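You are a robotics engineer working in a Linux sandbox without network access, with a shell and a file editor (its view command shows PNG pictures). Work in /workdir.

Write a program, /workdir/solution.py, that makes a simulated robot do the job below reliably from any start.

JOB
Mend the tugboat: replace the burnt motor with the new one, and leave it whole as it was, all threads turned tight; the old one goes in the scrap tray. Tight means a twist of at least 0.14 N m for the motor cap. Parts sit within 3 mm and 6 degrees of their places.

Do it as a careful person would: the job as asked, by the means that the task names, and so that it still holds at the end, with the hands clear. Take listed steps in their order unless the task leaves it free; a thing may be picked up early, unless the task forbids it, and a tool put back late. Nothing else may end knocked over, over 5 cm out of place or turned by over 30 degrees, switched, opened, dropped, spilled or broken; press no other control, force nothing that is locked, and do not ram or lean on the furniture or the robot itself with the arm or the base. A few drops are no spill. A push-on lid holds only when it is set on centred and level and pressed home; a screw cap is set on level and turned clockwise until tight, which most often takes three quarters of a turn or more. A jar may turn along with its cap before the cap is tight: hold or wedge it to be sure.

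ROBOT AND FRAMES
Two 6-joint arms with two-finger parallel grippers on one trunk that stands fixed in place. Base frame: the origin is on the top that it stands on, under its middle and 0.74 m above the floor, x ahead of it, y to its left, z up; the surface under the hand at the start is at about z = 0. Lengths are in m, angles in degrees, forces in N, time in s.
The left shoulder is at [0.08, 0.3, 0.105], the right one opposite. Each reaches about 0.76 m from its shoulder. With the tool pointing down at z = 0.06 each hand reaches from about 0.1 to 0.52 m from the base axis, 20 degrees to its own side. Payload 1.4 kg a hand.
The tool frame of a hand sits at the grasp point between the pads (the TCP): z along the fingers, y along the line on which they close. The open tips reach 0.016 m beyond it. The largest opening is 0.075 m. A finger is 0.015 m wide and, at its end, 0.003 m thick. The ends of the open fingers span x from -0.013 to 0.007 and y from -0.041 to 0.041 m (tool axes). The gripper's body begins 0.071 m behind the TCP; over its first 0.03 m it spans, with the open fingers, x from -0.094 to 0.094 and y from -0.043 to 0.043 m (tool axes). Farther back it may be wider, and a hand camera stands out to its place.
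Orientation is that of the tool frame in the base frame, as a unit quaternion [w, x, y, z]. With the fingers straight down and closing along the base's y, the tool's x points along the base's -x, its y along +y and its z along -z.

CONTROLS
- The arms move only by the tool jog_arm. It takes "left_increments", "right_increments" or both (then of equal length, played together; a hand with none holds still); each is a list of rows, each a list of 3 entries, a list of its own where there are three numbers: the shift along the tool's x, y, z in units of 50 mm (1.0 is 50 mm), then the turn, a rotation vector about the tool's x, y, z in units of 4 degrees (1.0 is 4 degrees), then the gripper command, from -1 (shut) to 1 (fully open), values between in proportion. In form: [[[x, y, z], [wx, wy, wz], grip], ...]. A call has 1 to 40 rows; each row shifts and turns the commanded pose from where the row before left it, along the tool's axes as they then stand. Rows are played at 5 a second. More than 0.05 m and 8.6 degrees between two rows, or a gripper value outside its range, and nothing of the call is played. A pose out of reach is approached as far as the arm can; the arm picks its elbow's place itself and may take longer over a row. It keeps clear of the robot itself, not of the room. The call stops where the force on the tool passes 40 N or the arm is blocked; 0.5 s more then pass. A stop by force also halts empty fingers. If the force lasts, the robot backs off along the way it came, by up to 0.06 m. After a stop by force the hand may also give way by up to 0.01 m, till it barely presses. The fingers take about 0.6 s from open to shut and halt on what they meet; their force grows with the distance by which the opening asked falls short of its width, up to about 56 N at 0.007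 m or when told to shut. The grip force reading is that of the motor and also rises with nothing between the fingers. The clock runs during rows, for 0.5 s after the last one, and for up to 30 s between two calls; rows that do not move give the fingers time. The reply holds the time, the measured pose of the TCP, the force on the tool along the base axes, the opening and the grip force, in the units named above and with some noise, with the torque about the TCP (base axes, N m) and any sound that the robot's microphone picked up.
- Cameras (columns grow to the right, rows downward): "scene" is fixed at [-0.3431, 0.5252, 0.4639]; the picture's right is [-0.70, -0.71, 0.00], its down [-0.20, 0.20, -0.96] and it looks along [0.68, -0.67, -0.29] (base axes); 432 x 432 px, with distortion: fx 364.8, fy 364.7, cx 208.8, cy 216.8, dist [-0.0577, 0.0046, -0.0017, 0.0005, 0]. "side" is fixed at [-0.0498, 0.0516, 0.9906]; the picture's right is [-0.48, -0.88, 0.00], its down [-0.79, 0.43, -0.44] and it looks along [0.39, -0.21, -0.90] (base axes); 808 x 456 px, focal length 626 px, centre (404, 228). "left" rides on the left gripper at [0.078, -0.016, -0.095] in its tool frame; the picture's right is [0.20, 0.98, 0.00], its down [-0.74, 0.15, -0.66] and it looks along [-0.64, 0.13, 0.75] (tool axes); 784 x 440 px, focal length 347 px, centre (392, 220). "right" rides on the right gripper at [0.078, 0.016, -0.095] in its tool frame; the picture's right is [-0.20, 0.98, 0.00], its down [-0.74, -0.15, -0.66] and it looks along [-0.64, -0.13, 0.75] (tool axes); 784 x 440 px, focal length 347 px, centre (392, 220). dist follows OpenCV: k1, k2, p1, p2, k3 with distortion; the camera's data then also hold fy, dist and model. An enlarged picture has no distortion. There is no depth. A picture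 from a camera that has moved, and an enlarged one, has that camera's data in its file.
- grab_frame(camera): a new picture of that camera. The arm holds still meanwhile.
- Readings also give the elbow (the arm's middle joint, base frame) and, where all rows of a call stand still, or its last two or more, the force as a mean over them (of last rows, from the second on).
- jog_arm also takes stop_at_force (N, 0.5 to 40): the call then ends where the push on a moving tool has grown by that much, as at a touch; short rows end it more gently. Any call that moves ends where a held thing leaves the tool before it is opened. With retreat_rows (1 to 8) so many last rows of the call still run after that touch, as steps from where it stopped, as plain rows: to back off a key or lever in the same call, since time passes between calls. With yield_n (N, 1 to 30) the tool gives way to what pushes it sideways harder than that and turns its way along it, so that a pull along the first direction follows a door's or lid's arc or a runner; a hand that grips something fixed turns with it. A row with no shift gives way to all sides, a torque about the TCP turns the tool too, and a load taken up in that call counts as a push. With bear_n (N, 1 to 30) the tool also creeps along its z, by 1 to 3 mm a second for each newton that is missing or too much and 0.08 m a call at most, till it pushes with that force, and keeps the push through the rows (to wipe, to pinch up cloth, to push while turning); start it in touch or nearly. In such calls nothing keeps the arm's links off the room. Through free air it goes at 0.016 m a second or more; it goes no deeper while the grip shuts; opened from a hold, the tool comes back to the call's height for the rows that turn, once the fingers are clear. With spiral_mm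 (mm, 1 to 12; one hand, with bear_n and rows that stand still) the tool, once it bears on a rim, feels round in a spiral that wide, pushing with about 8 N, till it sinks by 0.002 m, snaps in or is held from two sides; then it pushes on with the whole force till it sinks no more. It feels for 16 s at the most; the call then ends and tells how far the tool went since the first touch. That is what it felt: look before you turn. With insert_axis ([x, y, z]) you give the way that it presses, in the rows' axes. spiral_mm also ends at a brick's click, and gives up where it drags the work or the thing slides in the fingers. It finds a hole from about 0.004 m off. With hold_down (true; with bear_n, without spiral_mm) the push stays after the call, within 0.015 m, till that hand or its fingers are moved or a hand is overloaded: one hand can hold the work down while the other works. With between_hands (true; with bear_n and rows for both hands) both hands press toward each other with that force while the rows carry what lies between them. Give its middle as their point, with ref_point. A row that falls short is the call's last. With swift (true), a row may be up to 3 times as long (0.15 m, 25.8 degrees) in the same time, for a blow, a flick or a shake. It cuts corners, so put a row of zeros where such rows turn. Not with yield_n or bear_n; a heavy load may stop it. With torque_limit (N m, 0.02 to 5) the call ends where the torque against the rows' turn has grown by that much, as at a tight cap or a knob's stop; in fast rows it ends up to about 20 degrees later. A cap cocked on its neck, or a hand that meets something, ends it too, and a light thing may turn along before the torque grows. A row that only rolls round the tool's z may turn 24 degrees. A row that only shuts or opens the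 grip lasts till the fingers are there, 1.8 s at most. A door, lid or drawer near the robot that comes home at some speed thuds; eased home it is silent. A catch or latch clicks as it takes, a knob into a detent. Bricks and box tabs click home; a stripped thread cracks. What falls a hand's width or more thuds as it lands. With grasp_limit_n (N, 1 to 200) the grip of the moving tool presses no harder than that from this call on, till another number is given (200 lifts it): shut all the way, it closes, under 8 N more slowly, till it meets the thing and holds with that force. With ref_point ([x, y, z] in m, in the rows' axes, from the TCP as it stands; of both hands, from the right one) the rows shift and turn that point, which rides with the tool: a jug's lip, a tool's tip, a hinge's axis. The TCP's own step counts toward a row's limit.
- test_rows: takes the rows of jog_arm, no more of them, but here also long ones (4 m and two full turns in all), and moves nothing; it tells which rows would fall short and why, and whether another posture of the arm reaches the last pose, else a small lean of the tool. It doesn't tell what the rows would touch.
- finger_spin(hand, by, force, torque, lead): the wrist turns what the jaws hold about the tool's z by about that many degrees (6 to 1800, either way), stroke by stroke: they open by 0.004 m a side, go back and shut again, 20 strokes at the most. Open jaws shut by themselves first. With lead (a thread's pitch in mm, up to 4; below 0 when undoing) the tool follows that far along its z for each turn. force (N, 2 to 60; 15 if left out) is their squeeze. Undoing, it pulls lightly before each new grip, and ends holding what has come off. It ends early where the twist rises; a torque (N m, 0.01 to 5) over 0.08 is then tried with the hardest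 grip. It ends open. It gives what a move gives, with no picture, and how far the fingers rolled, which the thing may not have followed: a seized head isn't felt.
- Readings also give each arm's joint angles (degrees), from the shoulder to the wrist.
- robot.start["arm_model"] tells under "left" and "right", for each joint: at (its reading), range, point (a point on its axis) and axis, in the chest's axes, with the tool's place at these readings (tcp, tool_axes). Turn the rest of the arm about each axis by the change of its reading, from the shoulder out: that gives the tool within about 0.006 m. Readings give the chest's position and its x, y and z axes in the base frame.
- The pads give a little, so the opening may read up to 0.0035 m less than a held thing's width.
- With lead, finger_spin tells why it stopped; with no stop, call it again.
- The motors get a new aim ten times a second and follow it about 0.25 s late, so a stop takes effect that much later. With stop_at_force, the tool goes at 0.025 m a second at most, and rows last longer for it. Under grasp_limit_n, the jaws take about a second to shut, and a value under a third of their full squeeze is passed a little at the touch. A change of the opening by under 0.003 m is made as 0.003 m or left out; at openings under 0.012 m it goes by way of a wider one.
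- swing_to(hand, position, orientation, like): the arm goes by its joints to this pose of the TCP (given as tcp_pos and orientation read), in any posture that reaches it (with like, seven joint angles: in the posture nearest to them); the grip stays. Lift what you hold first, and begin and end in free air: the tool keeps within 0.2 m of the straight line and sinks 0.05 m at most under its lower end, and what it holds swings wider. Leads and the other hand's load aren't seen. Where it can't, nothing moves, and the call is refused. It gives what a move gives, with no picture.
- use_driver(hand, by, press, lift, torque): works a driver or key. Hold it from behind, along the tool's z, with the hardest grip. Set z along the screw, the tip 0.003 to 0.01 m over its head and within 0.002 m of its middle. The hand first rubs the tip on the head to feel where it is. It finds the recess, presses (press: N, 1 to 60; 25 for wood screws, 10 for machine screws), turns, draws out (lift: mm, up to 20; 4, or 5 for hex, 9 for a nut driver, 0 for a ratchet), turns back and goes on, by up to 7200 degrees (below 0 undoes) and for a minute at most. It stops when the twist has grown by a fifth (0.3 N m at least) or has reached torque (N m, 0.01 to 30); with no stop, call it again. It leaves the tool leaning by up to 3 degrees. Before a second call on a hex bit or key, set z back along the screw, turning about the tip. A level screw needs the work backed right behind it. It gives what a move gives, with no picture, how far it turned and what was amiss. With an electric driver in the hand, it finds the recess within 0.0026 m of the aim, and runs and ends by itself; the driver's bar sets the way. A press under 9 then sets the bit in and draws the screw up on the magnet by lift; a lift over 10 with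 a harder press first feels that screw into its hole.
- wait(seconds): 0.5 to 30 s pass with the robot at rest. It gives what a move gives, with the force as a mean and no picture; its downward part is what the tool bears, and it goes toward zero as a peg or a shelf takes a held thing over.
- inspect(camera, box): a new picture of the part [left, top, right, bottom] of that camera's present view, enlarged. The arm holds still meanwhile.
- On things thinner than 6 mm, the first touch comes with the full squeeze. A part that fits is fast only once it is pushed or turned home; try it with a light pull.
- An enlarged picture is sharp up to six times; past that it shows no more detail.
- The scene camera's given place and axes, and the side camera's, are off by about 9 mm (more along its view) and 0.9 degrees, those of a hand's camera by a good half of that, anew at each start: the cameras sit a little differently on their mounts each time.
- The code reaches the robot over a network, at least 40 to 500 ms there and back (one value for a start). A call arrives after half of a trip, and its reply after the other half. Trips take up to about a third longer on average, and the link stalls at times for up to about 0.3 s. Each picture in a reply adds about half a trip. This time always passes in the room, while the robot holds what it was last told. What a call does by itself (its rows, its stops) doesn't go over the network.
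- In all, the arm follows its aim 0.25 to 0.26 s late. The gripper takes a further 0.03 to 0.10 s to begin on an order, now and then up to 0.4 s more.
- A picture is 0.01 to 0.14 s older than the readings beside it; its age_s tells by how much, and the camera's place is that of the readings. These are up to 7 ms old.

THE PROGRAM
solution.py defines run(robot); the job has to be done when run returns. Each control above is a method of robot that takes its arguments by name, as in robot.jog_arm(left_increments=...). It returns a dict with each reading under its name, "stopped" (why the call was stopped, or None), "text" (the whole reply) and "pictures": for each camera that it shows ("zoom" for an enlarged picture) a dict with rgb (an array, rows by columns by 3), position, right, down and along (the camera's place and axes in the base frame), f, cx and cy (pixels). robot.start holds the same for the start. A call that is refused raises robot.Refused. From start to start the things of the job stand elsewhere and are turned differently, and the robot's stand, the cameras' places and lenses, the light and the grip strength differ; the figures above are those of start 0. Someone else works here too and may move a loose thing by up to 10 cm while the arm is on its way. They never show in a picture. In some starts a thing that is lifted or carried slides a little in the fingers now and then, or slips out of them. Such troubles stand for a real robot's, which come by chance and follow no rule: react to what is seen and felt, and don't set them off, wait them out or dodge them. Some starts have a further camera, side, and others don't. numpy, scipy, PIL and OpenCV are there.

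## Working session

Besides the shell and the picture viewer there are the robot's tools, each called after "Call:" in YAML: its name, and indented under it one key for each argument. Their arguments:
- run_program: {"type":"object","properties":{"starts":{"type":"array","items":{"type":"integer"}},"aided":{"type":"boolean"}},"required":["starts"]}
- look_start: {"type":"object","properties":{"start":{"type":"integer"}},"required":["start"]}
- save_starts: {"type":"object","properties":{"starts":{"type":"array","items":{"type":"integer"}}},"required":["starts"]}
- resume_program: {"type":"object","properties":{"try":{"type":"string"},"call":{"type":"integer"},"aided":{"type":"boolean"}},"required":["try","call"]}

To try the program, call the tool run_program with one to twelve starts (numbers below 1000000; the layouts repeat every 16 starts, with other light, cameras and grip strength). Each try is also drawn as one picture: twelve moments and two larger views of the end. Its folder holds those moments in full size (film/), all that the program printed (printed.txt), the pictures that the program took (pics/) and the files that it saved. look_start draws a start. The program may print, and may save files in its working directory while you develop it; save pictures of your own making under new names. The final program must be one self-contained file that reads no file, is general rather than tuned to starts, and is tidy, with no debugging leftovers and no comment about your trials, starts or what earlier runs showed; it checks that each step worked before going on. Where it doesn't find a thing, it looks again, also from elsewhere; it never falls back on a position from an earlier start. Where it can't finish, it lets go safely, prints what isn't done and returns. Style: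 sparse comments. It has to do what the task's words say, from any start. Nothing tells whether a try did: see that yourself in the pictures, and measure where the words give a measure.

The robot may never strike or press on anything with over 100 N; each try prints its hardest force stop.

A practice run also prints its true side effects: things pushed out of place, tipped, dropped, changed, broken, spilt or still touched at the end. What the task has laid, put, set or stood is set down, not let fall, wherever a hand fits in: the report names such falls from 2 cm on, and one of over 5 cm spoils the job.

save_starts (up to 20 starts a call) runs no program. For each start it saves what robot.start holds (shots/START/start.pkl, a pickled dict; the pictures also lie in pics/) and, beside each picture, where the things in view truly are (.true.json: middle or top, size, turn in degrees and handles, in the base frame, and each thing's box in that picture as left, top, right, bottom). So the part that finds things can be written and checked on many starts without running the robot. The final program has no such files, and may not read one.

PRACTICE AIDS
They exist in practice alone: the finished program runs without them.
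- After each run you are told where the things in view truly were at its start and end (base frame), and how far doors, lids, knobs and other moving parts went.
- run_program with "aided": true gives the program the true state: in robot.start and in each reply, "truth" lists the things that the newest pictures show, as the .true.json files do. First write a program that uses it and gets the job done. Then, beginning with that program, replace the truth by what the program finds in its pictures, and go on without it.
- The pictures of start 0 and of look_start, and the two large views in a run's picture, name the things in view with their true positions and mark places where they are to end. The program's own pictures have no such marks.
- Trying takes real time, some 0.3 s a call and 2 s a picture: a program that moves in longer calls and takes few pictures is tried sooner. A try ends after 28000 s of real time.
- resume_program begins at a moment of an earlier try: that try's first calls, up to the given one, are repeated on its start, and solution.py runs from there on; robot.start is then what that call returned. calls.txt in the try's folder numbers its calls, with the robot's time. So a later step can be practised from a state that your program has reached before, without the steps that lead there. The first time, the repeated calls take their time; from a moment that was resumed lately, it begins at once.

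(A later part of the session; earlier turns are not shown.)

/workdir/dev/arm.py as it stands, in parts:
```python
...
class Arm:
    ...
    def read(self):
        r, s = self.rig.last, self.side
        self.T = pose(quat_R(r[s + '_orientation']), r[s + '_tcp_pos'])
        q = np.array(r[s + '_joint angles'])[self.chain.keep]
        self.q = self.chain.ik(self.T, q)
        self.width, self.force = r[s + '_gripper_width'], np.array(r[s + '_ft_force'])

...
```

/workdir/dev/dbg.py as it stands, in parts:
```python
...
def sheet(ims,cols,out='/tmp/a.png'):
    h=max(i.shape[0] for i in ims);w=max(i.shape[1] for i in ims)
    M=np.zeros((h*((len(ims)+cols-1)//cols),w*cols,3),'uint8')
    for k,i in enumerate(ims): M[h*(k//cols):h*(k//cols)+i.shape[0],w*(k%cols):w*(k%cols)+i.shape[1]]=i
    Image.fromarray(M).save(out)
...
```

Call:
resume_program:
  try: "runs/009_start1"
  call: 38
  aided: true

```text
start 1: the program ran to its end; ended at 80 s after 23 calls; force stops 0; side effects: none; picture: runs/010_start1/film.png
truly, at the start (base frame, m): new motor middle [0.138, -0.001, 0.012], turned -52.0 degrees; boat cabin middle [0.297, -0.11, 0.08], turned -90.0 degrees; scrap tray top [0.194, -0.107, 0.004], turned 93.0 degrees; push pin middle [0.357, 0.281, 0.017], turned -90.0 degrees; push pin middle [0.357, 0.335, 0.017], turned -90.0 degrees; drive link middle [0.324, 0.282, 0.017], turned -90.0 degrees; link stand middle [0.337, 0.308, 0.009], turned -90.0 degrees; drive link middle [0.324, 0.336, 0.017], turned -90.0 degrees; drive motor middle [0.244, 0.28, 0.008], turned -94.0 degrees; drive motor middle [0.244, 0.34, 0.008], turned -84.0 degrees; leaflet middle [0.531, 0.48, 0.133], turned -90.0 degrees; drive cover middle [0.167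, 0.33, 0.006], turned -94.0 degrees; drive cover middle [0.167, 0.24, 0.006], turned -87.0 degrees; scrap tray middle [0.194, -0.107, 0.011], turned 93.0 degrees; leaflet middle [0.516, -0.015, 0.133], turned -92.0 degrees; motor stand middle [0.177, 0.05, 0.006], turned -90.0 degrees
truly, at the end (base frame, m): new motor middle [0.138, -0.001, 0.012], turned -52.0 degrees; motor cap middle [0.297, -0.11, 0.071], turned -90.0 degrees; boat cabin middle [0.201, -0.244, 0.036], turned -90.0 degrees; scrap tray top [0.194, -0.107, 0.004], turned 93.0 degrees; push pin middle [0.357, 0.281, 0.017], turned -90.0 degrees; push pin middle [0.357, 0.335, 0.017], turned -90.0 degrees; drive link middle [0.324, 0.282, 0.017], turned -90.0 degrees; link stand middle [0.337, 0.308, 0.009], turned -90.0 degrees; drive link middle [0.324, 0.336, 0.017], turned -90.0 degrees; scrap tray middle [0.194, -0.107, 0.011], turned 93.0 degrees; drive motor middle [0.244, 0.28, 0.008], turned -94.0 degrees; drive motor middle [0.244, 0.34, 0.008], turned -84.0 degrees; motor stand middle [0.177, 0.05, 0.006], turned -90.0 degrees; leaflet middle [0.531, 0.48, 0.133], turned -90.0 degrees; leaflet middle [0.516, -0.015, 0.133], turned -92.0 degrees; drive cover middle [0.167, 0.33, 0.006], turned -94.0 degrees
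```

```bash
cd /workdir; d=$(ls -d runs/* | tail -1); echo $d; cat $d/out.txt | tr -s ' ' | cut -c1-700; cat > dev/sh.py <<'E'
import sys
exec(open('/workdir/dev/dbg.py').read())
cols=int(sys.argv[1]);sc=float(sys.argv[2]);ims=[]
for f in sys.argv[3:]:
    a=np.array(Image.open(f).convert('RGB'))/255.
    a=(np.clip(a/np.percentile(a,99.5),0,1)**0.85*255).astype('uint8')
    ims.append(cv2.resize(a,None,fx=sc,fy=sc,interpolation=cv2.INTER_AREA))
sheet(ims,cols)
E
python3 dev/sh.py 2 0.8 $(ls $d/pics/*_zoom.png | sed 2d)
```

```text
runs/010_start1
1 up F [-4. -5.7 -5.6] err [ 0.3 0.8 -0.4] [ 0.2 -0.1 -0.1]
2 over F [1.5 2. 2.2] err [-1.4 -1.9 1.3] [ 0.2 -0.5 0.2]
3 down F [-1.3 0. 2.9] err [-0.6 1.2 -1. ] [-0.1 0.3 0.1]
4 down F [3.1 3.8 2.2] err [-1.2 0.6 -0.1] [-0. 0. 0.2]
5 down stopped in row 5 (right hand): the force on the tool changed by as much as was asked; the commanded pose now lies on the row's line, as far along as the tool got F [-0.2 0.4 1.4] err [-1.8 0.2 2.9] [-0.2 0.2 0.2]
5 t 57.6 p [ 198.9 -245. 40.9] err [-0.9 -0.1 8.8] [-0.6 -0.5 0.1] F [-0.2, 0.4, 1.4] Tq [0.03, 0.02, -0.01] w 0.0521 51.7 stopped in row 5 (right hand): the force on the tool changed by as much as was asked; the commanded pose now lies on the row's line, as far along as the tool got stopped in row 5 (right hand): the force on the tool changed by as much as was asked; the commanded pose now lies on the row's line, as far along as the tool got
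[ 0.19829014 -0.24982516 0.04191314]
6 t 59.4 p [ 198.9 -245. 40.9] err [-0.9 -0.1 8.8] [-0.6 -0.5 0.1] F [0.3, 0.9, 0.3] Tq [0.0, 0.0, 0.02] w 0.0749 0.1 
7 up F [-3.1 0.3 -4.5] err [ 1.5 -1.1 1. ] [-0. -0.1 -0.3]
9 v F [-4.5 -5.4 -4.1] err [-1. -3.8 1.2] [ 0.1 0.1 -0.2]
look 0.95 283 innov [ 0.5 -0. 0.4] [ 0.1 -0.2 -0.1] tool in boat [ 52.4 1.3 131.8]
12 v F [-4.3 -3.9 -2.6] err [2.4 0.2 0.9] [ 0.2 -0.2 0.1]
look 0.9 342 innov [-2.3 -1.5 0.7] [-0.1 0.4 0. ] tool in boat [ 19.1 -13.4 121.6]
15 v F [6. 5.6 3.2] err [ 0.5 -0.1 -2.9] [-0.2 0.5 0.1]
look 0.66 273 innov [-2.5 0.1 0.2] [0.1 1.2 0.1] tool in boat [ -2.7 -23.2 107.3]
18 v F [5.2 4.4 3.1] err [-0.3 -0.4 -0.3] [-0.1 0.1 -0. ]
look 0.81 292 innov [-0.4 -1.7 0.2] [-0.3 -0.5 0.7] tool in boat [ -1.8 -12.4 110.2]
21 v F [-5.4 -5.4 -4.3] err [ 1.2 -0.5 -0.3] [ 0. -0.5 0. ]
look 0.93 253 innov [ 1. -0.9 -0.3] [-0.1 -0. -0.4] tool in boat [-32.5 -8.7 119.1]
saved state at call 23
[{'name': 'new motor', 'centre': [0.138, -0.001, 0.012], 'size': [0.024, 0.024, 0.035], 'yaw': -52.0, 'tilt': 90, 'foot_top_z': [-0.005, 0.028]}, {'name': 'motor cap', 'centre': [0.297, -0.11, 0.071], 'size': [0.039, 0.039, 0.029], 'yaw': -90.0, 'tilt': 0, 'foot_top_z': [0.056, 0.085]}, {'name': 'boat cabin', 'centre': [0.201, -0.244, 0.036], 'size': [0.074, 0.054, 0.072], 'yaw': -90.0, 'tilt': 0, 'foot_top_z': [0.0, 0.072]}, {'name': 'scrap tray', 'top': [0.194, -0.107, 0.004], 'size': [0.088, 0.068], 'yaw': 93.0}, {'name': 'push pin', 'centre': [0.357, 0.281, 0.017], 'size': [0.008, 0.008, 0.013], 'yaw': -90.0, 'tilt': 0, 'foot_top_z': [0.01, 0.023]}, {'name': 'push pin', 'centre': [0.357,
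```

View /tmp/a.png

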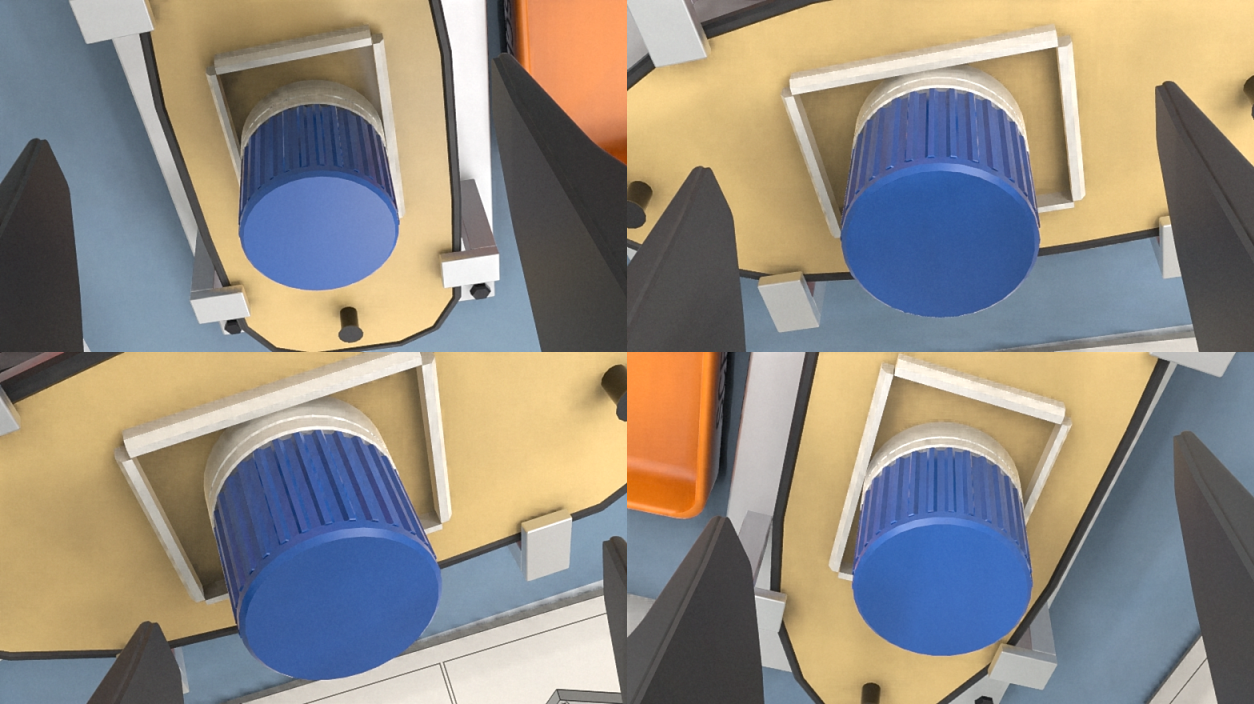

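```bash
cd /workdir; ls; ls dev; wc -l dev/*.py; ls runs; cat dev/mk.sh
```

```text
dev
mont.py
pics
runs
shots
solution.py
start0
arm.py
armmodel.py
ba.py
dbg.py
e1.py
e2.py
e3.py
e4.py
e5.py
e6.py
exp2.py
explib.py
fpar.json
kin.py
mk.sh
model.py
par.json
par2.json
sh.py
t1.py
t10.py
t2.py
t3.py
t4.py
t5.py
t6.py
t7.py
t8.py
t9.py
vis.py
   74 dev/arm.py
    1 dev/armmodel.py
   45 dev/ba.py
   38 dev/dbg.py
   19 dev/e1.py
   15 dev/e2.py
   20 dev/e3.py
   13 dev/e4.py
   16 dev/e5.py
   16 dev/e6.py
   61 dev/exp2.py
   48 dev/explib.py
   64 dev/kin.py
   47 dev/model.py
    8 dev/sh.py
   19 dev/t1.py
   26 dev/t10.py
   13 dev/t2.py
   15 dev/t3.py
   19 dev/t4.py
   19 dev/t5.py
   15 dev/t6.py
   18 dev/t7.py
   29 dev/t8.py
   44 dev/t9.py
  194 dev/vis.py
  896 total
002_start1
004_start1
005_start1
006_start9
007_start1
008_start1
008_start14
008_start17
009_start1
010_start1
cat kin.py explib.py armmodel.py arm.py vis.py model.py exp2.py $1 > ../solution.py
```

```bash
cd /workdir/dev; cat kin.py explib.py arm.py
```

```text
import numpy as np
from scipy.spatial.transform import Rotation as Rot

def rotv(v):
    v = np.asarray(v, float)
    a = np.sqrt(v @ v)
    if a < 1e-12:
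        return np.eye(3)
    x, y, z = v / a
    K = np.array([[0, -z, y], [z, 0, -x], [-y, x, 0]])
    return np.eye(3) + np.sin(a) * K + (1 - np.cos(a)) * K @ K

def logr(R):
    return Rot.from_matrix(R).as_rotvec()

def pose(R=None, p=(0, 0, 0)):
    T = np.eye(4)
    if R is not None:
        T[:3, :3] = R
    T[:3, 3] = p
    return T

def inv(T):
    return pose(T[:3, :3].T, -T[:3, :3].T @ T[:3, 3])

def rz(deg): return rotv([0, 0, np.radians(deg)])
def ry(deg): return rotv([0, np.radians(deg), 0])
def rx(deg): return rotv([np.radians(deg), 0, 0])
DOWN = np.diag([-1.0, 1.0, -1.0])

class Chain:
    def __init__(self, model, chest):
        keep = [i for i, a in enumerate(model['axis']) if np.linalg.norm(a) > 0.5]
        self.keep = keep
        self.at = np.array(model['at'])[keep]
        self.lo, self.hi = np.array(model['range'])[keep].T
        self.point = np.array(model['point'])[keep] + chest
        ax = np.array(model['axis'])[keep]
        self.axis = ax / np.linalg.norm(ax, axis=1)[:, None]
        R = Rot.from_matrix(np.array(model['tool_axes']).T).as_matrix()
        self.T0 = pose(R, np.array(model['tcp']) + chest)

    def fk(self, q):
        R, t = np.eye(3), np.zeros(3)
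        pts, axs = [], []
        for a, p, d in zip(self.axis, self.point, np.radians(q - self.at)):
            pts.append(R @ p + t)
            axs.append(R @ a)
            Ri = rotv(a * d)
            t = t + R @ (p - Ri @ p)
            R = R @ Ri
        return pose(R, t) @ self.T0, np.array(pts), np.array(axs)

    def ik(self, T, q, limit=True):
        q = np.array(q, float)
        for _ in range(40):
            F, pts, axs = self.fk(q)
            e = np.r_[T[:3, 3] - F[:3, 3], 0.2 * logr(T[:3, :3] @ F[:3, :3].T)]
            if e @ e < 1e-9:
                return q
            J = np.vstack([np.cross(axs, F[:3, 3] - pts).T, 0.2 * axs.T])
            d = np.degrees(J.T @ np.linalg.solve(J @ J.T + 1e-5 * np.eye(6), e))
            q = q + d * min(1, 25 / np.abs(d).max())
        return None
import pickle, time, builtins
_f=open('out.txt','w')
def print(*a):
    builtins.print(*a,file=_f,flush=True)

def quat_R(q):
    return Rot.from_quat([q[1], q[2], q[3], q[0]]).as_matrix()

class Rig:
    def __init__(s, robot):
        s.robot = robot; s.last = robot.start; s.log = []
        s.cmd = {h: s.meas(h) for h in ('left', 'right')}
        s.grip = {h: 1.0 for h in s.cmd}
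        s.n = 0
    def meas(s, h):
        return pose(quat_R(s.last[h + '_orientation']), s.last[h + '_tcp_pos'])
    def call(s, name, tag='', **kw):
        t = time.time()
        r = getattr(s.robot, name)(**kw)
        s.n += 1
        if 'left_tcp_pos' in r: s.last = r
        d = {k: v for k, v in r.items() if k != 'pictures'}
        d['pictures'] = {c: {k: v for k, v in p.items() if k != 'rgb'} for c, p in (r.get('pictures') or {}).items()}
        s.log.append(dict(n=s.n, name=name, tag=tag, kw=kw, r=d, cmd={h: T.copy() for h, T in s.cmd.items()}, real=time.time() - t))
        pickle.dump(s.log, open('log.pkl', 'wb'))
        return r
    def rows(s, h, T, step=0.03, turn=7, grip=None, hold=0):
        g = s.grip[h] if grip is None else grip
        A = s.cmd[h]
        w = logr(A[:3, :3].T @ T[:3, :3]); d = T[:3, 3] - A[:3, 3]
        n = int(max(1, np.ceil(np.linalg.norm(d) / step), np.ceil(np.degrees(np.linalg.norm(w)) / turn)))
        out = []
        for i in range(n):
            R = A[:3, :3] @ rotv(w * i / n)
            out.append([(R.T @ d / n / 0.05).tolist(), (np.degrees(w) / n / 4).tolist(), g])
        return out + [[[0, 0, 0], [0, 0, 0], g]] * hold
    def move(s, h, T, tag='', step=0.03, turn=7, grip=None, hold=0, **kw):
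        rows = s.rows(h, T, step, turn, grip, hold)
        if grip is not None: s.grip[h] = grip
        s.cmd[h] = T.copy()
        r = s.call('jog_arm', tag, **{h + '_increments': rows}, **kw)
        s.show(h, tag)
        return r
    def show(s, h, tag=''):
        M = s.meas(h); T = s.cmd[h]; r = s.last
        extra = [l for l in r['text'].split('\n') if not l.startswith(('left_', 'right_', 'chest', 'time', 'right joints', 'left joints'))]
        print(s.n, tag, 't', r['time'], 'p', np.round(M[:3, 3] * 1e3, 1), 'err', np.round((M[:3, 3] - T[:3, 3]) * 1e3, 1), np.round(np.degrees(logr(M[:3, :3] @ T[:3, :3].T)), 1),
              'F', r[h + '_ft_force'], 'Tq', r[h + '_wrist_torque'], 'w', r[h + '_gripper_width'], r[h + '_grip_force'], r['stopped'] or '', ' | '.join(extra))
def quat_R(q):
    return Rot.from_quat([q[1], q[2], q[3], q[0]]).as_matrix()

class Arm:
    def __init__(self, rig, side):
        self.rig, self.side = rig, side
        start = rig.last
        self.chain = Chain(start['arm_model'][side], np.array(start['chest position'])) if 'arm_model' in start else Chain(MODEL[side], np.array(start['chest position']))
        self.read()
        self.cmd = self.q.copy()
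        self.grip = 1.0
        self.lag = np.array([[0.3, 1.0, 1.0, 1.2, 0.9, 0.5]] * 2) * [[-1], [1]]

    def read(self):
        r, s = self.rig.last, self.side
        self.T = pose(quat_R(r[s + '_orientation']), r[s + '_tcp_pos'])
        q = np.array(r[s + '_joint angles'])[self.chain.keep]
        self.q = self.chain.ik(self.T, q)
        self.width, self.force = r[s + '_gripper_width'], np.array(r[s + '_ft_force'])

    def play(self, path, tag='', hold=0, **opts):
        A = self.chain.fk(self.cmd)[0]
        rows = []
        for q in path:
            B = self.chain.fk(q)[0]
            D = inv(A) @ B
            w = logr(D[:3, :3])
            n = int(max(np.linalg.norm(D[:3, 3]) / 0.048, np.linalg.norm(w) / 0.145)) + 1
            rows += [[(rotv(-w * i / n) @ D[:3, 3] / n / 0.05).tolist(), (np.degrees(w) / n / 4).tolist(), self.grip] for i in range(n)]
            A = B
        rows += [[[0, 0, 0], [0, 0, 0], self.grip]] * hold
        if len(path): self.cmd = np.array(path[-1])
        self.rig.cmd[self.side] = A
        r = self.rig.call('jog_arm', tag, **{self.side + '_increments': rows}, **opts)
        self.read()
        return r

    def line(self, T, step=0.03, turn=7):
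        A = self.T
        w = logr(A[:3, :3].T @ T[:3, :3]); d = T[:3, 3] - A[:3, 3]
        n = int(max(1, np.ceil(np.linalg.norm(d) / step), np.ceil(np.degrees(np.linalg.norm(w)) / turn)))
        path = [self.q]
        for i in range(1, n + 1):
            path.append(self.chain.ik(pose(A[:3, :3] @ rotv(w * i / n), A[:3, 3] + d * i / n), path[-1]))

    def lead(self, path):
        out, mid = [], self.lag.mean(0)
        at, off = path[0].copy(), np.clip(self.cmd - path[0], *self.lag)
        for q in path[1:]:
            moving = np.abs(q - at) > SLACK
            off = np.where(moving, np.where(q > at, self.lag[1], self.lag[0]), off)
            at = np.where(moving, q, at)
            out.append(at + off)
        return out, at, off

    def move(self, T, tag='', step=0.03, turn=7, hold=2, **opts):
        path = self.line(T, step, turn)
        q0 = self.q
        rows, at, off = self.lead(path)
        r = self.play(rows, tag, hold, **opts)
        if not r['stopped'] and not opts:
            for j in np.flatnonzero(at != q0):
                k = int(off[j] == self.lag[1, j])
                self.lag[k, j] = np.clip(self.lag[k, j] + 0.6 * (at[j] - self.q[j]), -2.2, 2.2)
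        print(self.rig.n, tag, r['stopped'] or '', 'F', self.force, 'err', ((self.T[:3, 3] - T[:3, 3]) * 1e3).round(1), np.degrees(logr(self.T[:3, :3] @ T[:3, :3].T)).round(1))
        return r

    def settle(self, T, tag='', tol=0.0005, tries=5, **kw):
        for _ in range(tries):
            self.move(T, tag, **kw)
            if np.linalg.norm(self.T[:3, 3] - T[:3, 3]) < tol and np.linalg.norm(logr(self.T[:3, :3] @ T[:3, :3].T)) < 0.008:
                break
SLACK = np.array([0.04, 0.05, 0.05, 0.08, 0.08, 0.2])
```

```bash
cd /workdir/dev; cat vis.py model.py
```

```text
import cv2
from scipy.spatial import ConvexHull

def apply(T, P):
    return np.asarray(P) @ T[:3, :3].T + T[:3, 3]

class View:
    """A picture, with the camera's pose as the readings give it."""
    def __init__(self, pic):
        R = np.array([pic['right'], pic['down'], pic['along']], float).T
        self.T = pose(Rot.from_matrix(R).as_matrix(), pic['position'])
        self.f, self.c = pic['f'], np.array([pic['cx'], pic['cy']]) - 0.5
        self.img = np.asarray(pic['rgb'], np.float32) / 255
        self.h, self.w = self.img.shape[:2]
        self.soft = cv2.GaussianBlur(self.img, (0, 0), 0.7)
        self.solids = []

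    def pixels(self, P):
        return P[..., :2] / np.maximum(P[..., 2:], 1e-4) * self.f + self.c

    def rays(self, uv):
        uv = np.asarray(uv, float)
        return np.concatenate([(uv - self.c) / self.f, np.ones(uv.shape[:-1] + (1,))], -1)

    def inside(self, uv, margin=2):
        return (uv.min(-1) >= margin) & (uv[..., 0] < self.w - margin) & (uv[..., 1] < self.h - margin)

    def sample(self, uv, img=None):
        uv = uv.astype(np.float32)
        return cv2.remap(self.soft if img is None else img, uv[..., 0], uv[..., 1], cv2.INTER_LINEAR, borderMode=cv2.BORDER_REPLICATE)

class Solid:
    """A convex body of one colour; its corners are given in mm."""
    def __init__(self, corners, colour, edges=True, name=''):
        self.v = np.asarray(corners, float) / 1000
        eq = ConvexHull(self.v).equations
        self.planes = eq[np.unique(eq.round(5), axis=0, return_index=True)[1]]
        self.colour, self.edges, self.name = colour, edges, name

    def depth(self, T, rays):
        """Depth at which each ray from the origin enters the body placed at T."""
        n = self.planes[:, :3] @ T[:3, :3].T
        d = self.planes[:, 3] - n @ T[:3, 3]
        den = rays @ n.T
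        t = -d / np.where(np.abs(den) < 1e-12, 1e-12, den)
        enter = np.where(den < 0, t, -np.inf).max(1)
        leave = np.where(den >= 0, t, np.inf).min(1)
        return np.where((enter < leave) & (enter > 0), enter, np.inf)

def prism(outline, z0, z1):
    return [(x, y, z) for z in (z0, z1) for x, y in outline]

def box(x0, x1, y0, y1, z0, z1):
    return prism([(x0, y0), (x1, y0), (x1, y1), (x0, y1)], z0, z1)

def ring(r, z, x=0, y=0, n=24):
    a = np.arange(n) * 2 * np.pi / n
    return [(x + r * c, y + r * s, z) for c, s in zip(np.cos(a), np.sin(a))]

def drum(r, z0, z1, x=0, y=0, n=24):
    return ring(r, z0, x, y, n) + ring(r, z1, x, y, n)

def first_hit(scene, rays):
    D = np.array([s.depth(T, rays) for s, T in scene] + [np.full(len(rays), 1e3)])
    return D.argmin(0), D.min(0)

class Outline:
    """Points on the visible silhouettes of a model, each with the colour step expected there."""
    def __init__(self, view, model, T, others=(), spacing=5.0, ground=None):
        scene = [(s, T) for s in model] + list(others) + view.solids
        pts, normals, owner, spans = [], [], [], []
        for k, s in enumerate(model):
            P = apply(T, s.v)
            if not s.edges or P[:, 2].min() < 0.01:
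                continue
            uv = view.pixels(P)
            a = cv2.convexHull(uv.astype(np.float32), returnPoints=False).ravel()
            b = np.roll(a, -1)
            step = uv[b] - uv[a]
            size = np.hypot(*step.T) + 1e-9
            ends = np.cumsum(size)
            n = int(min(400, max(8, ends[-1] / spacing)))
            at = (np.arange(n) + 0.5) * ends[-1] / n
            i = np.searchsorted(ends, at)
            f = 1 - (ends[i] - at) / size[i]
            f = f * P[a[i], 2] / (f * P[a[i], 2] + (1 - f) * P[b[i], 2])
            pts.append(s.v[a[i]] + f[:, None] * (s.v[b[i]] - s.v[a[i]]))
            normals.append(np.c_[step[i, 1], -step[i, 0]] / size[i, None])
            owner.append(np.full(n, k))
            spans.append(np.c_[a[i], b[i], f])
        if not pts:
            self.p = np.zeros((0, 3))
            return
        p, normal, owner, spans = map(np.concatenate, (pts, normals, owner, spans))
        P = apply(T, p)
        uv = view.pixels(P)
        ok = view.inside(uv, 3)
        p, normal, owner, spans, P, uv = (x[ok] for x in (p, normal, owner, spans, P, uv))
        offsets = np.array([-0.4, -1.6, 0.4, 1.6])
        hit, depth = first_hit(scene, view.rays(uv + offsets[:, None, None] * normal).reshape(-1, 3))
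        hit, depth = hit.reshape(4, -1), depth.reshape(4, -1)
        palette = np.array([s.colour for s, _ in scene] + [ground or MAT], float)
        near, far = palette[hit[:2]], palette[hit[2:]]
        step = near[0] - far[0]
        ok = ((hit[0] == owner) & (depth[2] > P[:, 2] - 0.0015) & (hit[2:] < len(scene) - len(view.solids)).all(0) | (hit[0] == owner) & (hit[2:] == len(scene)).all(0))
        ok &= (np.abs(near[0] - near[1]).sum(1) < 0.05) & (np.abs(far[0] - far[1]).sum(1) < 0.05)
        ok &= np.linalg.norm(step, axis=1) > 0.12
        self.p, self.normal, self.step, self.owner, self.spans = (x[ok] for x in (p, normal, step, owner, spans))

    def responses(self, view, T, reach):
        """How well the picture shows the expected step at each offset along the normals."""
        uv = view.pixels(apply(T, self.p))
        k = np.arange(-reach - 2, reach + 2.01, 0.5)
        prof = view.sample(uv[:, None] + k[None, :, None] * self.normal[:, None])
        return k[2:-2], step_score(prof[:, :-4], prof[:, 4:], self.step[:, None]), uv

def step_score(inner, outer, step):
    """The share of an expected colour step that two colours show, whatever the exposure."""
    d = (inner - outer) @ OPPONENT
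    e = step @ OPPONENT
    size = np.linalg.norm(e, axis=-1)
    along = (d * e).sum(-1) / size
    across = np.sqrt(np.maximum((d * d).sum(-1) - along ** 2, 0))
    return (along - 0.5 * across) / size

OPPONENT = np.array([[0.33, 1.0, 0.5], [0.33, -1.0, 0.5], [0.33, 0.0, -1.0]], np.float32)
TAN, DARK, STEEL, RED = (0.78, 0.66, 0.44), (0.2, 0.2, 0.2), (0.7, 0.7, 0.72), (0.72, 0.17, 0.16)
WHITE, YELLOW, MAT, BLUE = (0.8, 0.78, 0.74), (0.75, 0.52, 0.06), (0.35, 0.45, 0.55), (0.1, 0.25, 0.65)

def match(view, edge, T, reach):
    k, score, uv = edge.responses(view, T, reach)
    peak = (score[:, 1:-1] >= score[:, :-2]) & (score[:, 1:-1] > score[:, 2:])
    worth = np.where(peak, score[:, 1:-1], 0) * np.exp(-0.5 * (k[1:-1] / (reach + 0.5)) ** 2)
    j = worth.argmax(1) + 1
    i = np.arange(len(j))
    a, b, c = score[i, j - 1], score[i, j], score[i, j + 1]
    shift = k[j] + 0.25 * (a - c) / np.minimum(a - 2 * b + c, -1e-9)
    level = max(np.percentile(b, 70), 0.12)
    weight = np.where((worth.max(1) > 0) & (b > 0.25 * level), np.minimum(b / level, 1), 0)
    return uv + np.clip(shift, -reach - 2, reach + 2)[:, None] * edge.normal, weight

def twist(T0, x):
    """T0 turned by x[3:] about its own origin and shifted by x[:3], along its own axes."""
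    return T0 @ pose(rotv(x[3:]), x[:3])

def untwist(T0, T):
    D = inv(T0) @ T
    return np.r_[D[:3, 3], logr(D[:3, :3])]

def edge_terms(view, edge, T, goal):
    P = apply(T, edge.p)
    res = ((goal - view.pixels(P)) * edge.normal).sum(1)
    g = np.c_[edge.normal, -(edge.normal * P[:, :2]).sum(1) / P[:, 2]] * (view.f / P[:, 2:])
    g = g @ T[:3, :3]
    return res, np.c_[g, np.cross(edge.p, g)]

class Fit:
    """The pose of a model in a camera's frame that lays its outline on the picture's edges."""
    def __init__(self, view, model, T0, spread, others=lambda T: (), reaches=(10, 6, 3, 2), start=None, spacing=5.0, ground=None):
        prior = np.diag(np.asarray(spread, float) ** -2) if np.ndim(spread) == 1 else np.linalg.inv(spread)
        T = T0 if start is None else start
        self.T, self.share, self.count, self.rms, self.info = T, 0.0, 0, 9.0, prior
        for reach in reaches:
            edge = Outline(view, model, T, others(T), spacing, ground)
            if len(edge.p) < 8:
                self.share = 0.0
                return
            for _ in range(2):
                goal, weight = match(view, edge, T, reach)
                for _ in range(3):
                    res, J = edge_terms(view, edge, T, goal)
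                    w = weight / (1 + (res / (0.4 * reach)) ** 2) ** 2 / max(1.0, 0.3 * reach) ** 2
                    H = J.T @ (J * w[:, None])
                    T = twist(T, np.linalg.solve(H + prior, J.T @ (w * res) - prior @ untwist(T0, T)))
        good = (weight > 0) & (np.abs(res) < 1.0)
        self.T, self.info, self.edge, self.goal, self.good = T, H, edge, goal, good
        self.share, self.count = good.mean(), int(good.sum())
        self.rms = np.sqrt(np.mean(res[good] ** 2)) if good.any() else 9.0

def slide(view, model, T, others=(), reach=40, ground=None):
    """Turns the line of sight so that the model's outline falls on the best matching edges."""
    edge = Outline(view, model, T, others, 7.0, ground)
    if len(edge.p) < 8:
        return T
    uv = view.pixels(apply(T, edge.p))
    small = cv2.GaussianBlur(view.img, (0, 0), 1.5)
    k = np.arange(-reach, reach + 1, 2.0)
    grid = np.stack(np.meshgrid(k, k), -1).reshape(-1, 2)
    at = uv[:, None] + grid
    n = 2.0 * edge.normal[:, None]
    score = np.clip(step_score(view.sample(at - n, small), view.sample(at + n, small), edge.step[:, None]), 0, 0.3).mean(0)
    mid = uv.mean(0)
    a, b = view.rays(mid), view.rays(mid + grid[score.argmax()])
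    return pose(rotv(np.cross(a, b) / np.linalg.norm(a) / np.linalg.norm(b))) @ T
def grow(poly, d):
    P = np.array(poly, float)
    e = np.roll(P, -1, 0) - P
    n = np.c_[e[:, 1], -e[:, 0]] / np.hypot(*e.T)[:, None]
    m = np.roll(n, 1, 0)
    return P + d * (n + m) / (1 + (n * m).sum(1))[:, None]

def make_hull():
    half = [(-90.8, 15.7), (-85.2, 27.8), (-72, 35.4), (-30, 37.4), (20.2, 37.4), (52, 33.4), (77.5, 21.6), (95.3, 5.8)]
    deck = [(x, -y) for x, y in half] + [(98.6, 0)] + half[::-1]
    rail = grow(deck, 2.85)
    parts = [Solid(box(-112.1, 112.1, -55.8, 55.8, 0, 9.9), STEEL),
             Solid(prism(deck, 43, 44), TAN),
             Solid(prism(rail, 40, 43.9), DARK),
             Solid(prism(rail * 0.97, 39, 40) + prism(rail * [0.8, 0.5], 14, 15), RED, False)]
    for s in (-1, 1):
        for x in (-106.6, 106.6):
            parts.append(Solid(drum(3.7, 9.9, 11.6, x, s * 50.3, 12), DARK))
        for x in (-56.3, 50.3):
            parts.append(Solid(box(x - 6, x + 6, s * 32.1, s * 50.2, 45.5, 48.6), STEEL))
            parts.append(Solid(box(x - 6, x + 6, s * 42, s * 50.2, 9.9, 45.5), STEEL, False))
    for x in (-72.4, 76.5):
        parts.append(Solid(drum(4.1, 52.1, 54.1, x, 0, 12), DARK))
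        parts.append(Solid(drum(3, 44, 52.1, x, 0, 8), DARK, False))
    return parts

HULL = make_hull()
CABIN = [Solid(box(-37, 37, -27, 27, 89.5, 91.5), RED),
         Solid(box(-35, 35, -26, 26, 44, 89.5), WHITE, False),
         Solid(ring(10, 91.5, -15.1) + ring(9.3, 110, -15.1), YELLOW),
         Solid(drum(9.35, 110, 116, -15.1), DARK)]

def fingers(width, slack=0.0):
    parts = []
    for s in (-1, 1):
        low = [(7, 0, 16), (7, 2.8, 16.5), (-4.2, 0, 16.4), (-4.2, 2, 15.4), (7.3, 0, -11.3), (7.3, 7.5, -11.3), (-45, 0, -32), (-45, 2, -34)]
        high = [(7.3, 0.5, -11.3), (7.3, 7.5, -11.3), (-45, 0.5, -33), (7.7, 22.5, -48), (7.7, 0.5, -48), (-60, 1, -48), (-60, 8, -48)]
        for shape in (low, high):
            parts.append(Solid([(x, s * (width * 500 + 0.16 + y + (slack if y > 1 else -slack)), z + slack) for x, y, z in shape], DARK))
    return parts

PALM = Solid(box(-100, 12, -70, 70, -80, -36), DARK, False)

def nominal_eye(side):
    s = 1 if side == 'right' else -1
    axes = np.array([[-s * 0.2032, 0.9791, 0], [-0.7386, -s * 0.1534, -0.6564], [-0.6427, -s * 0.1333, 0.7544]])
    return pose(Rot.from_matrix(axes.T).as_matrix(), [0.078, s * 0.016, -0.095])
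```

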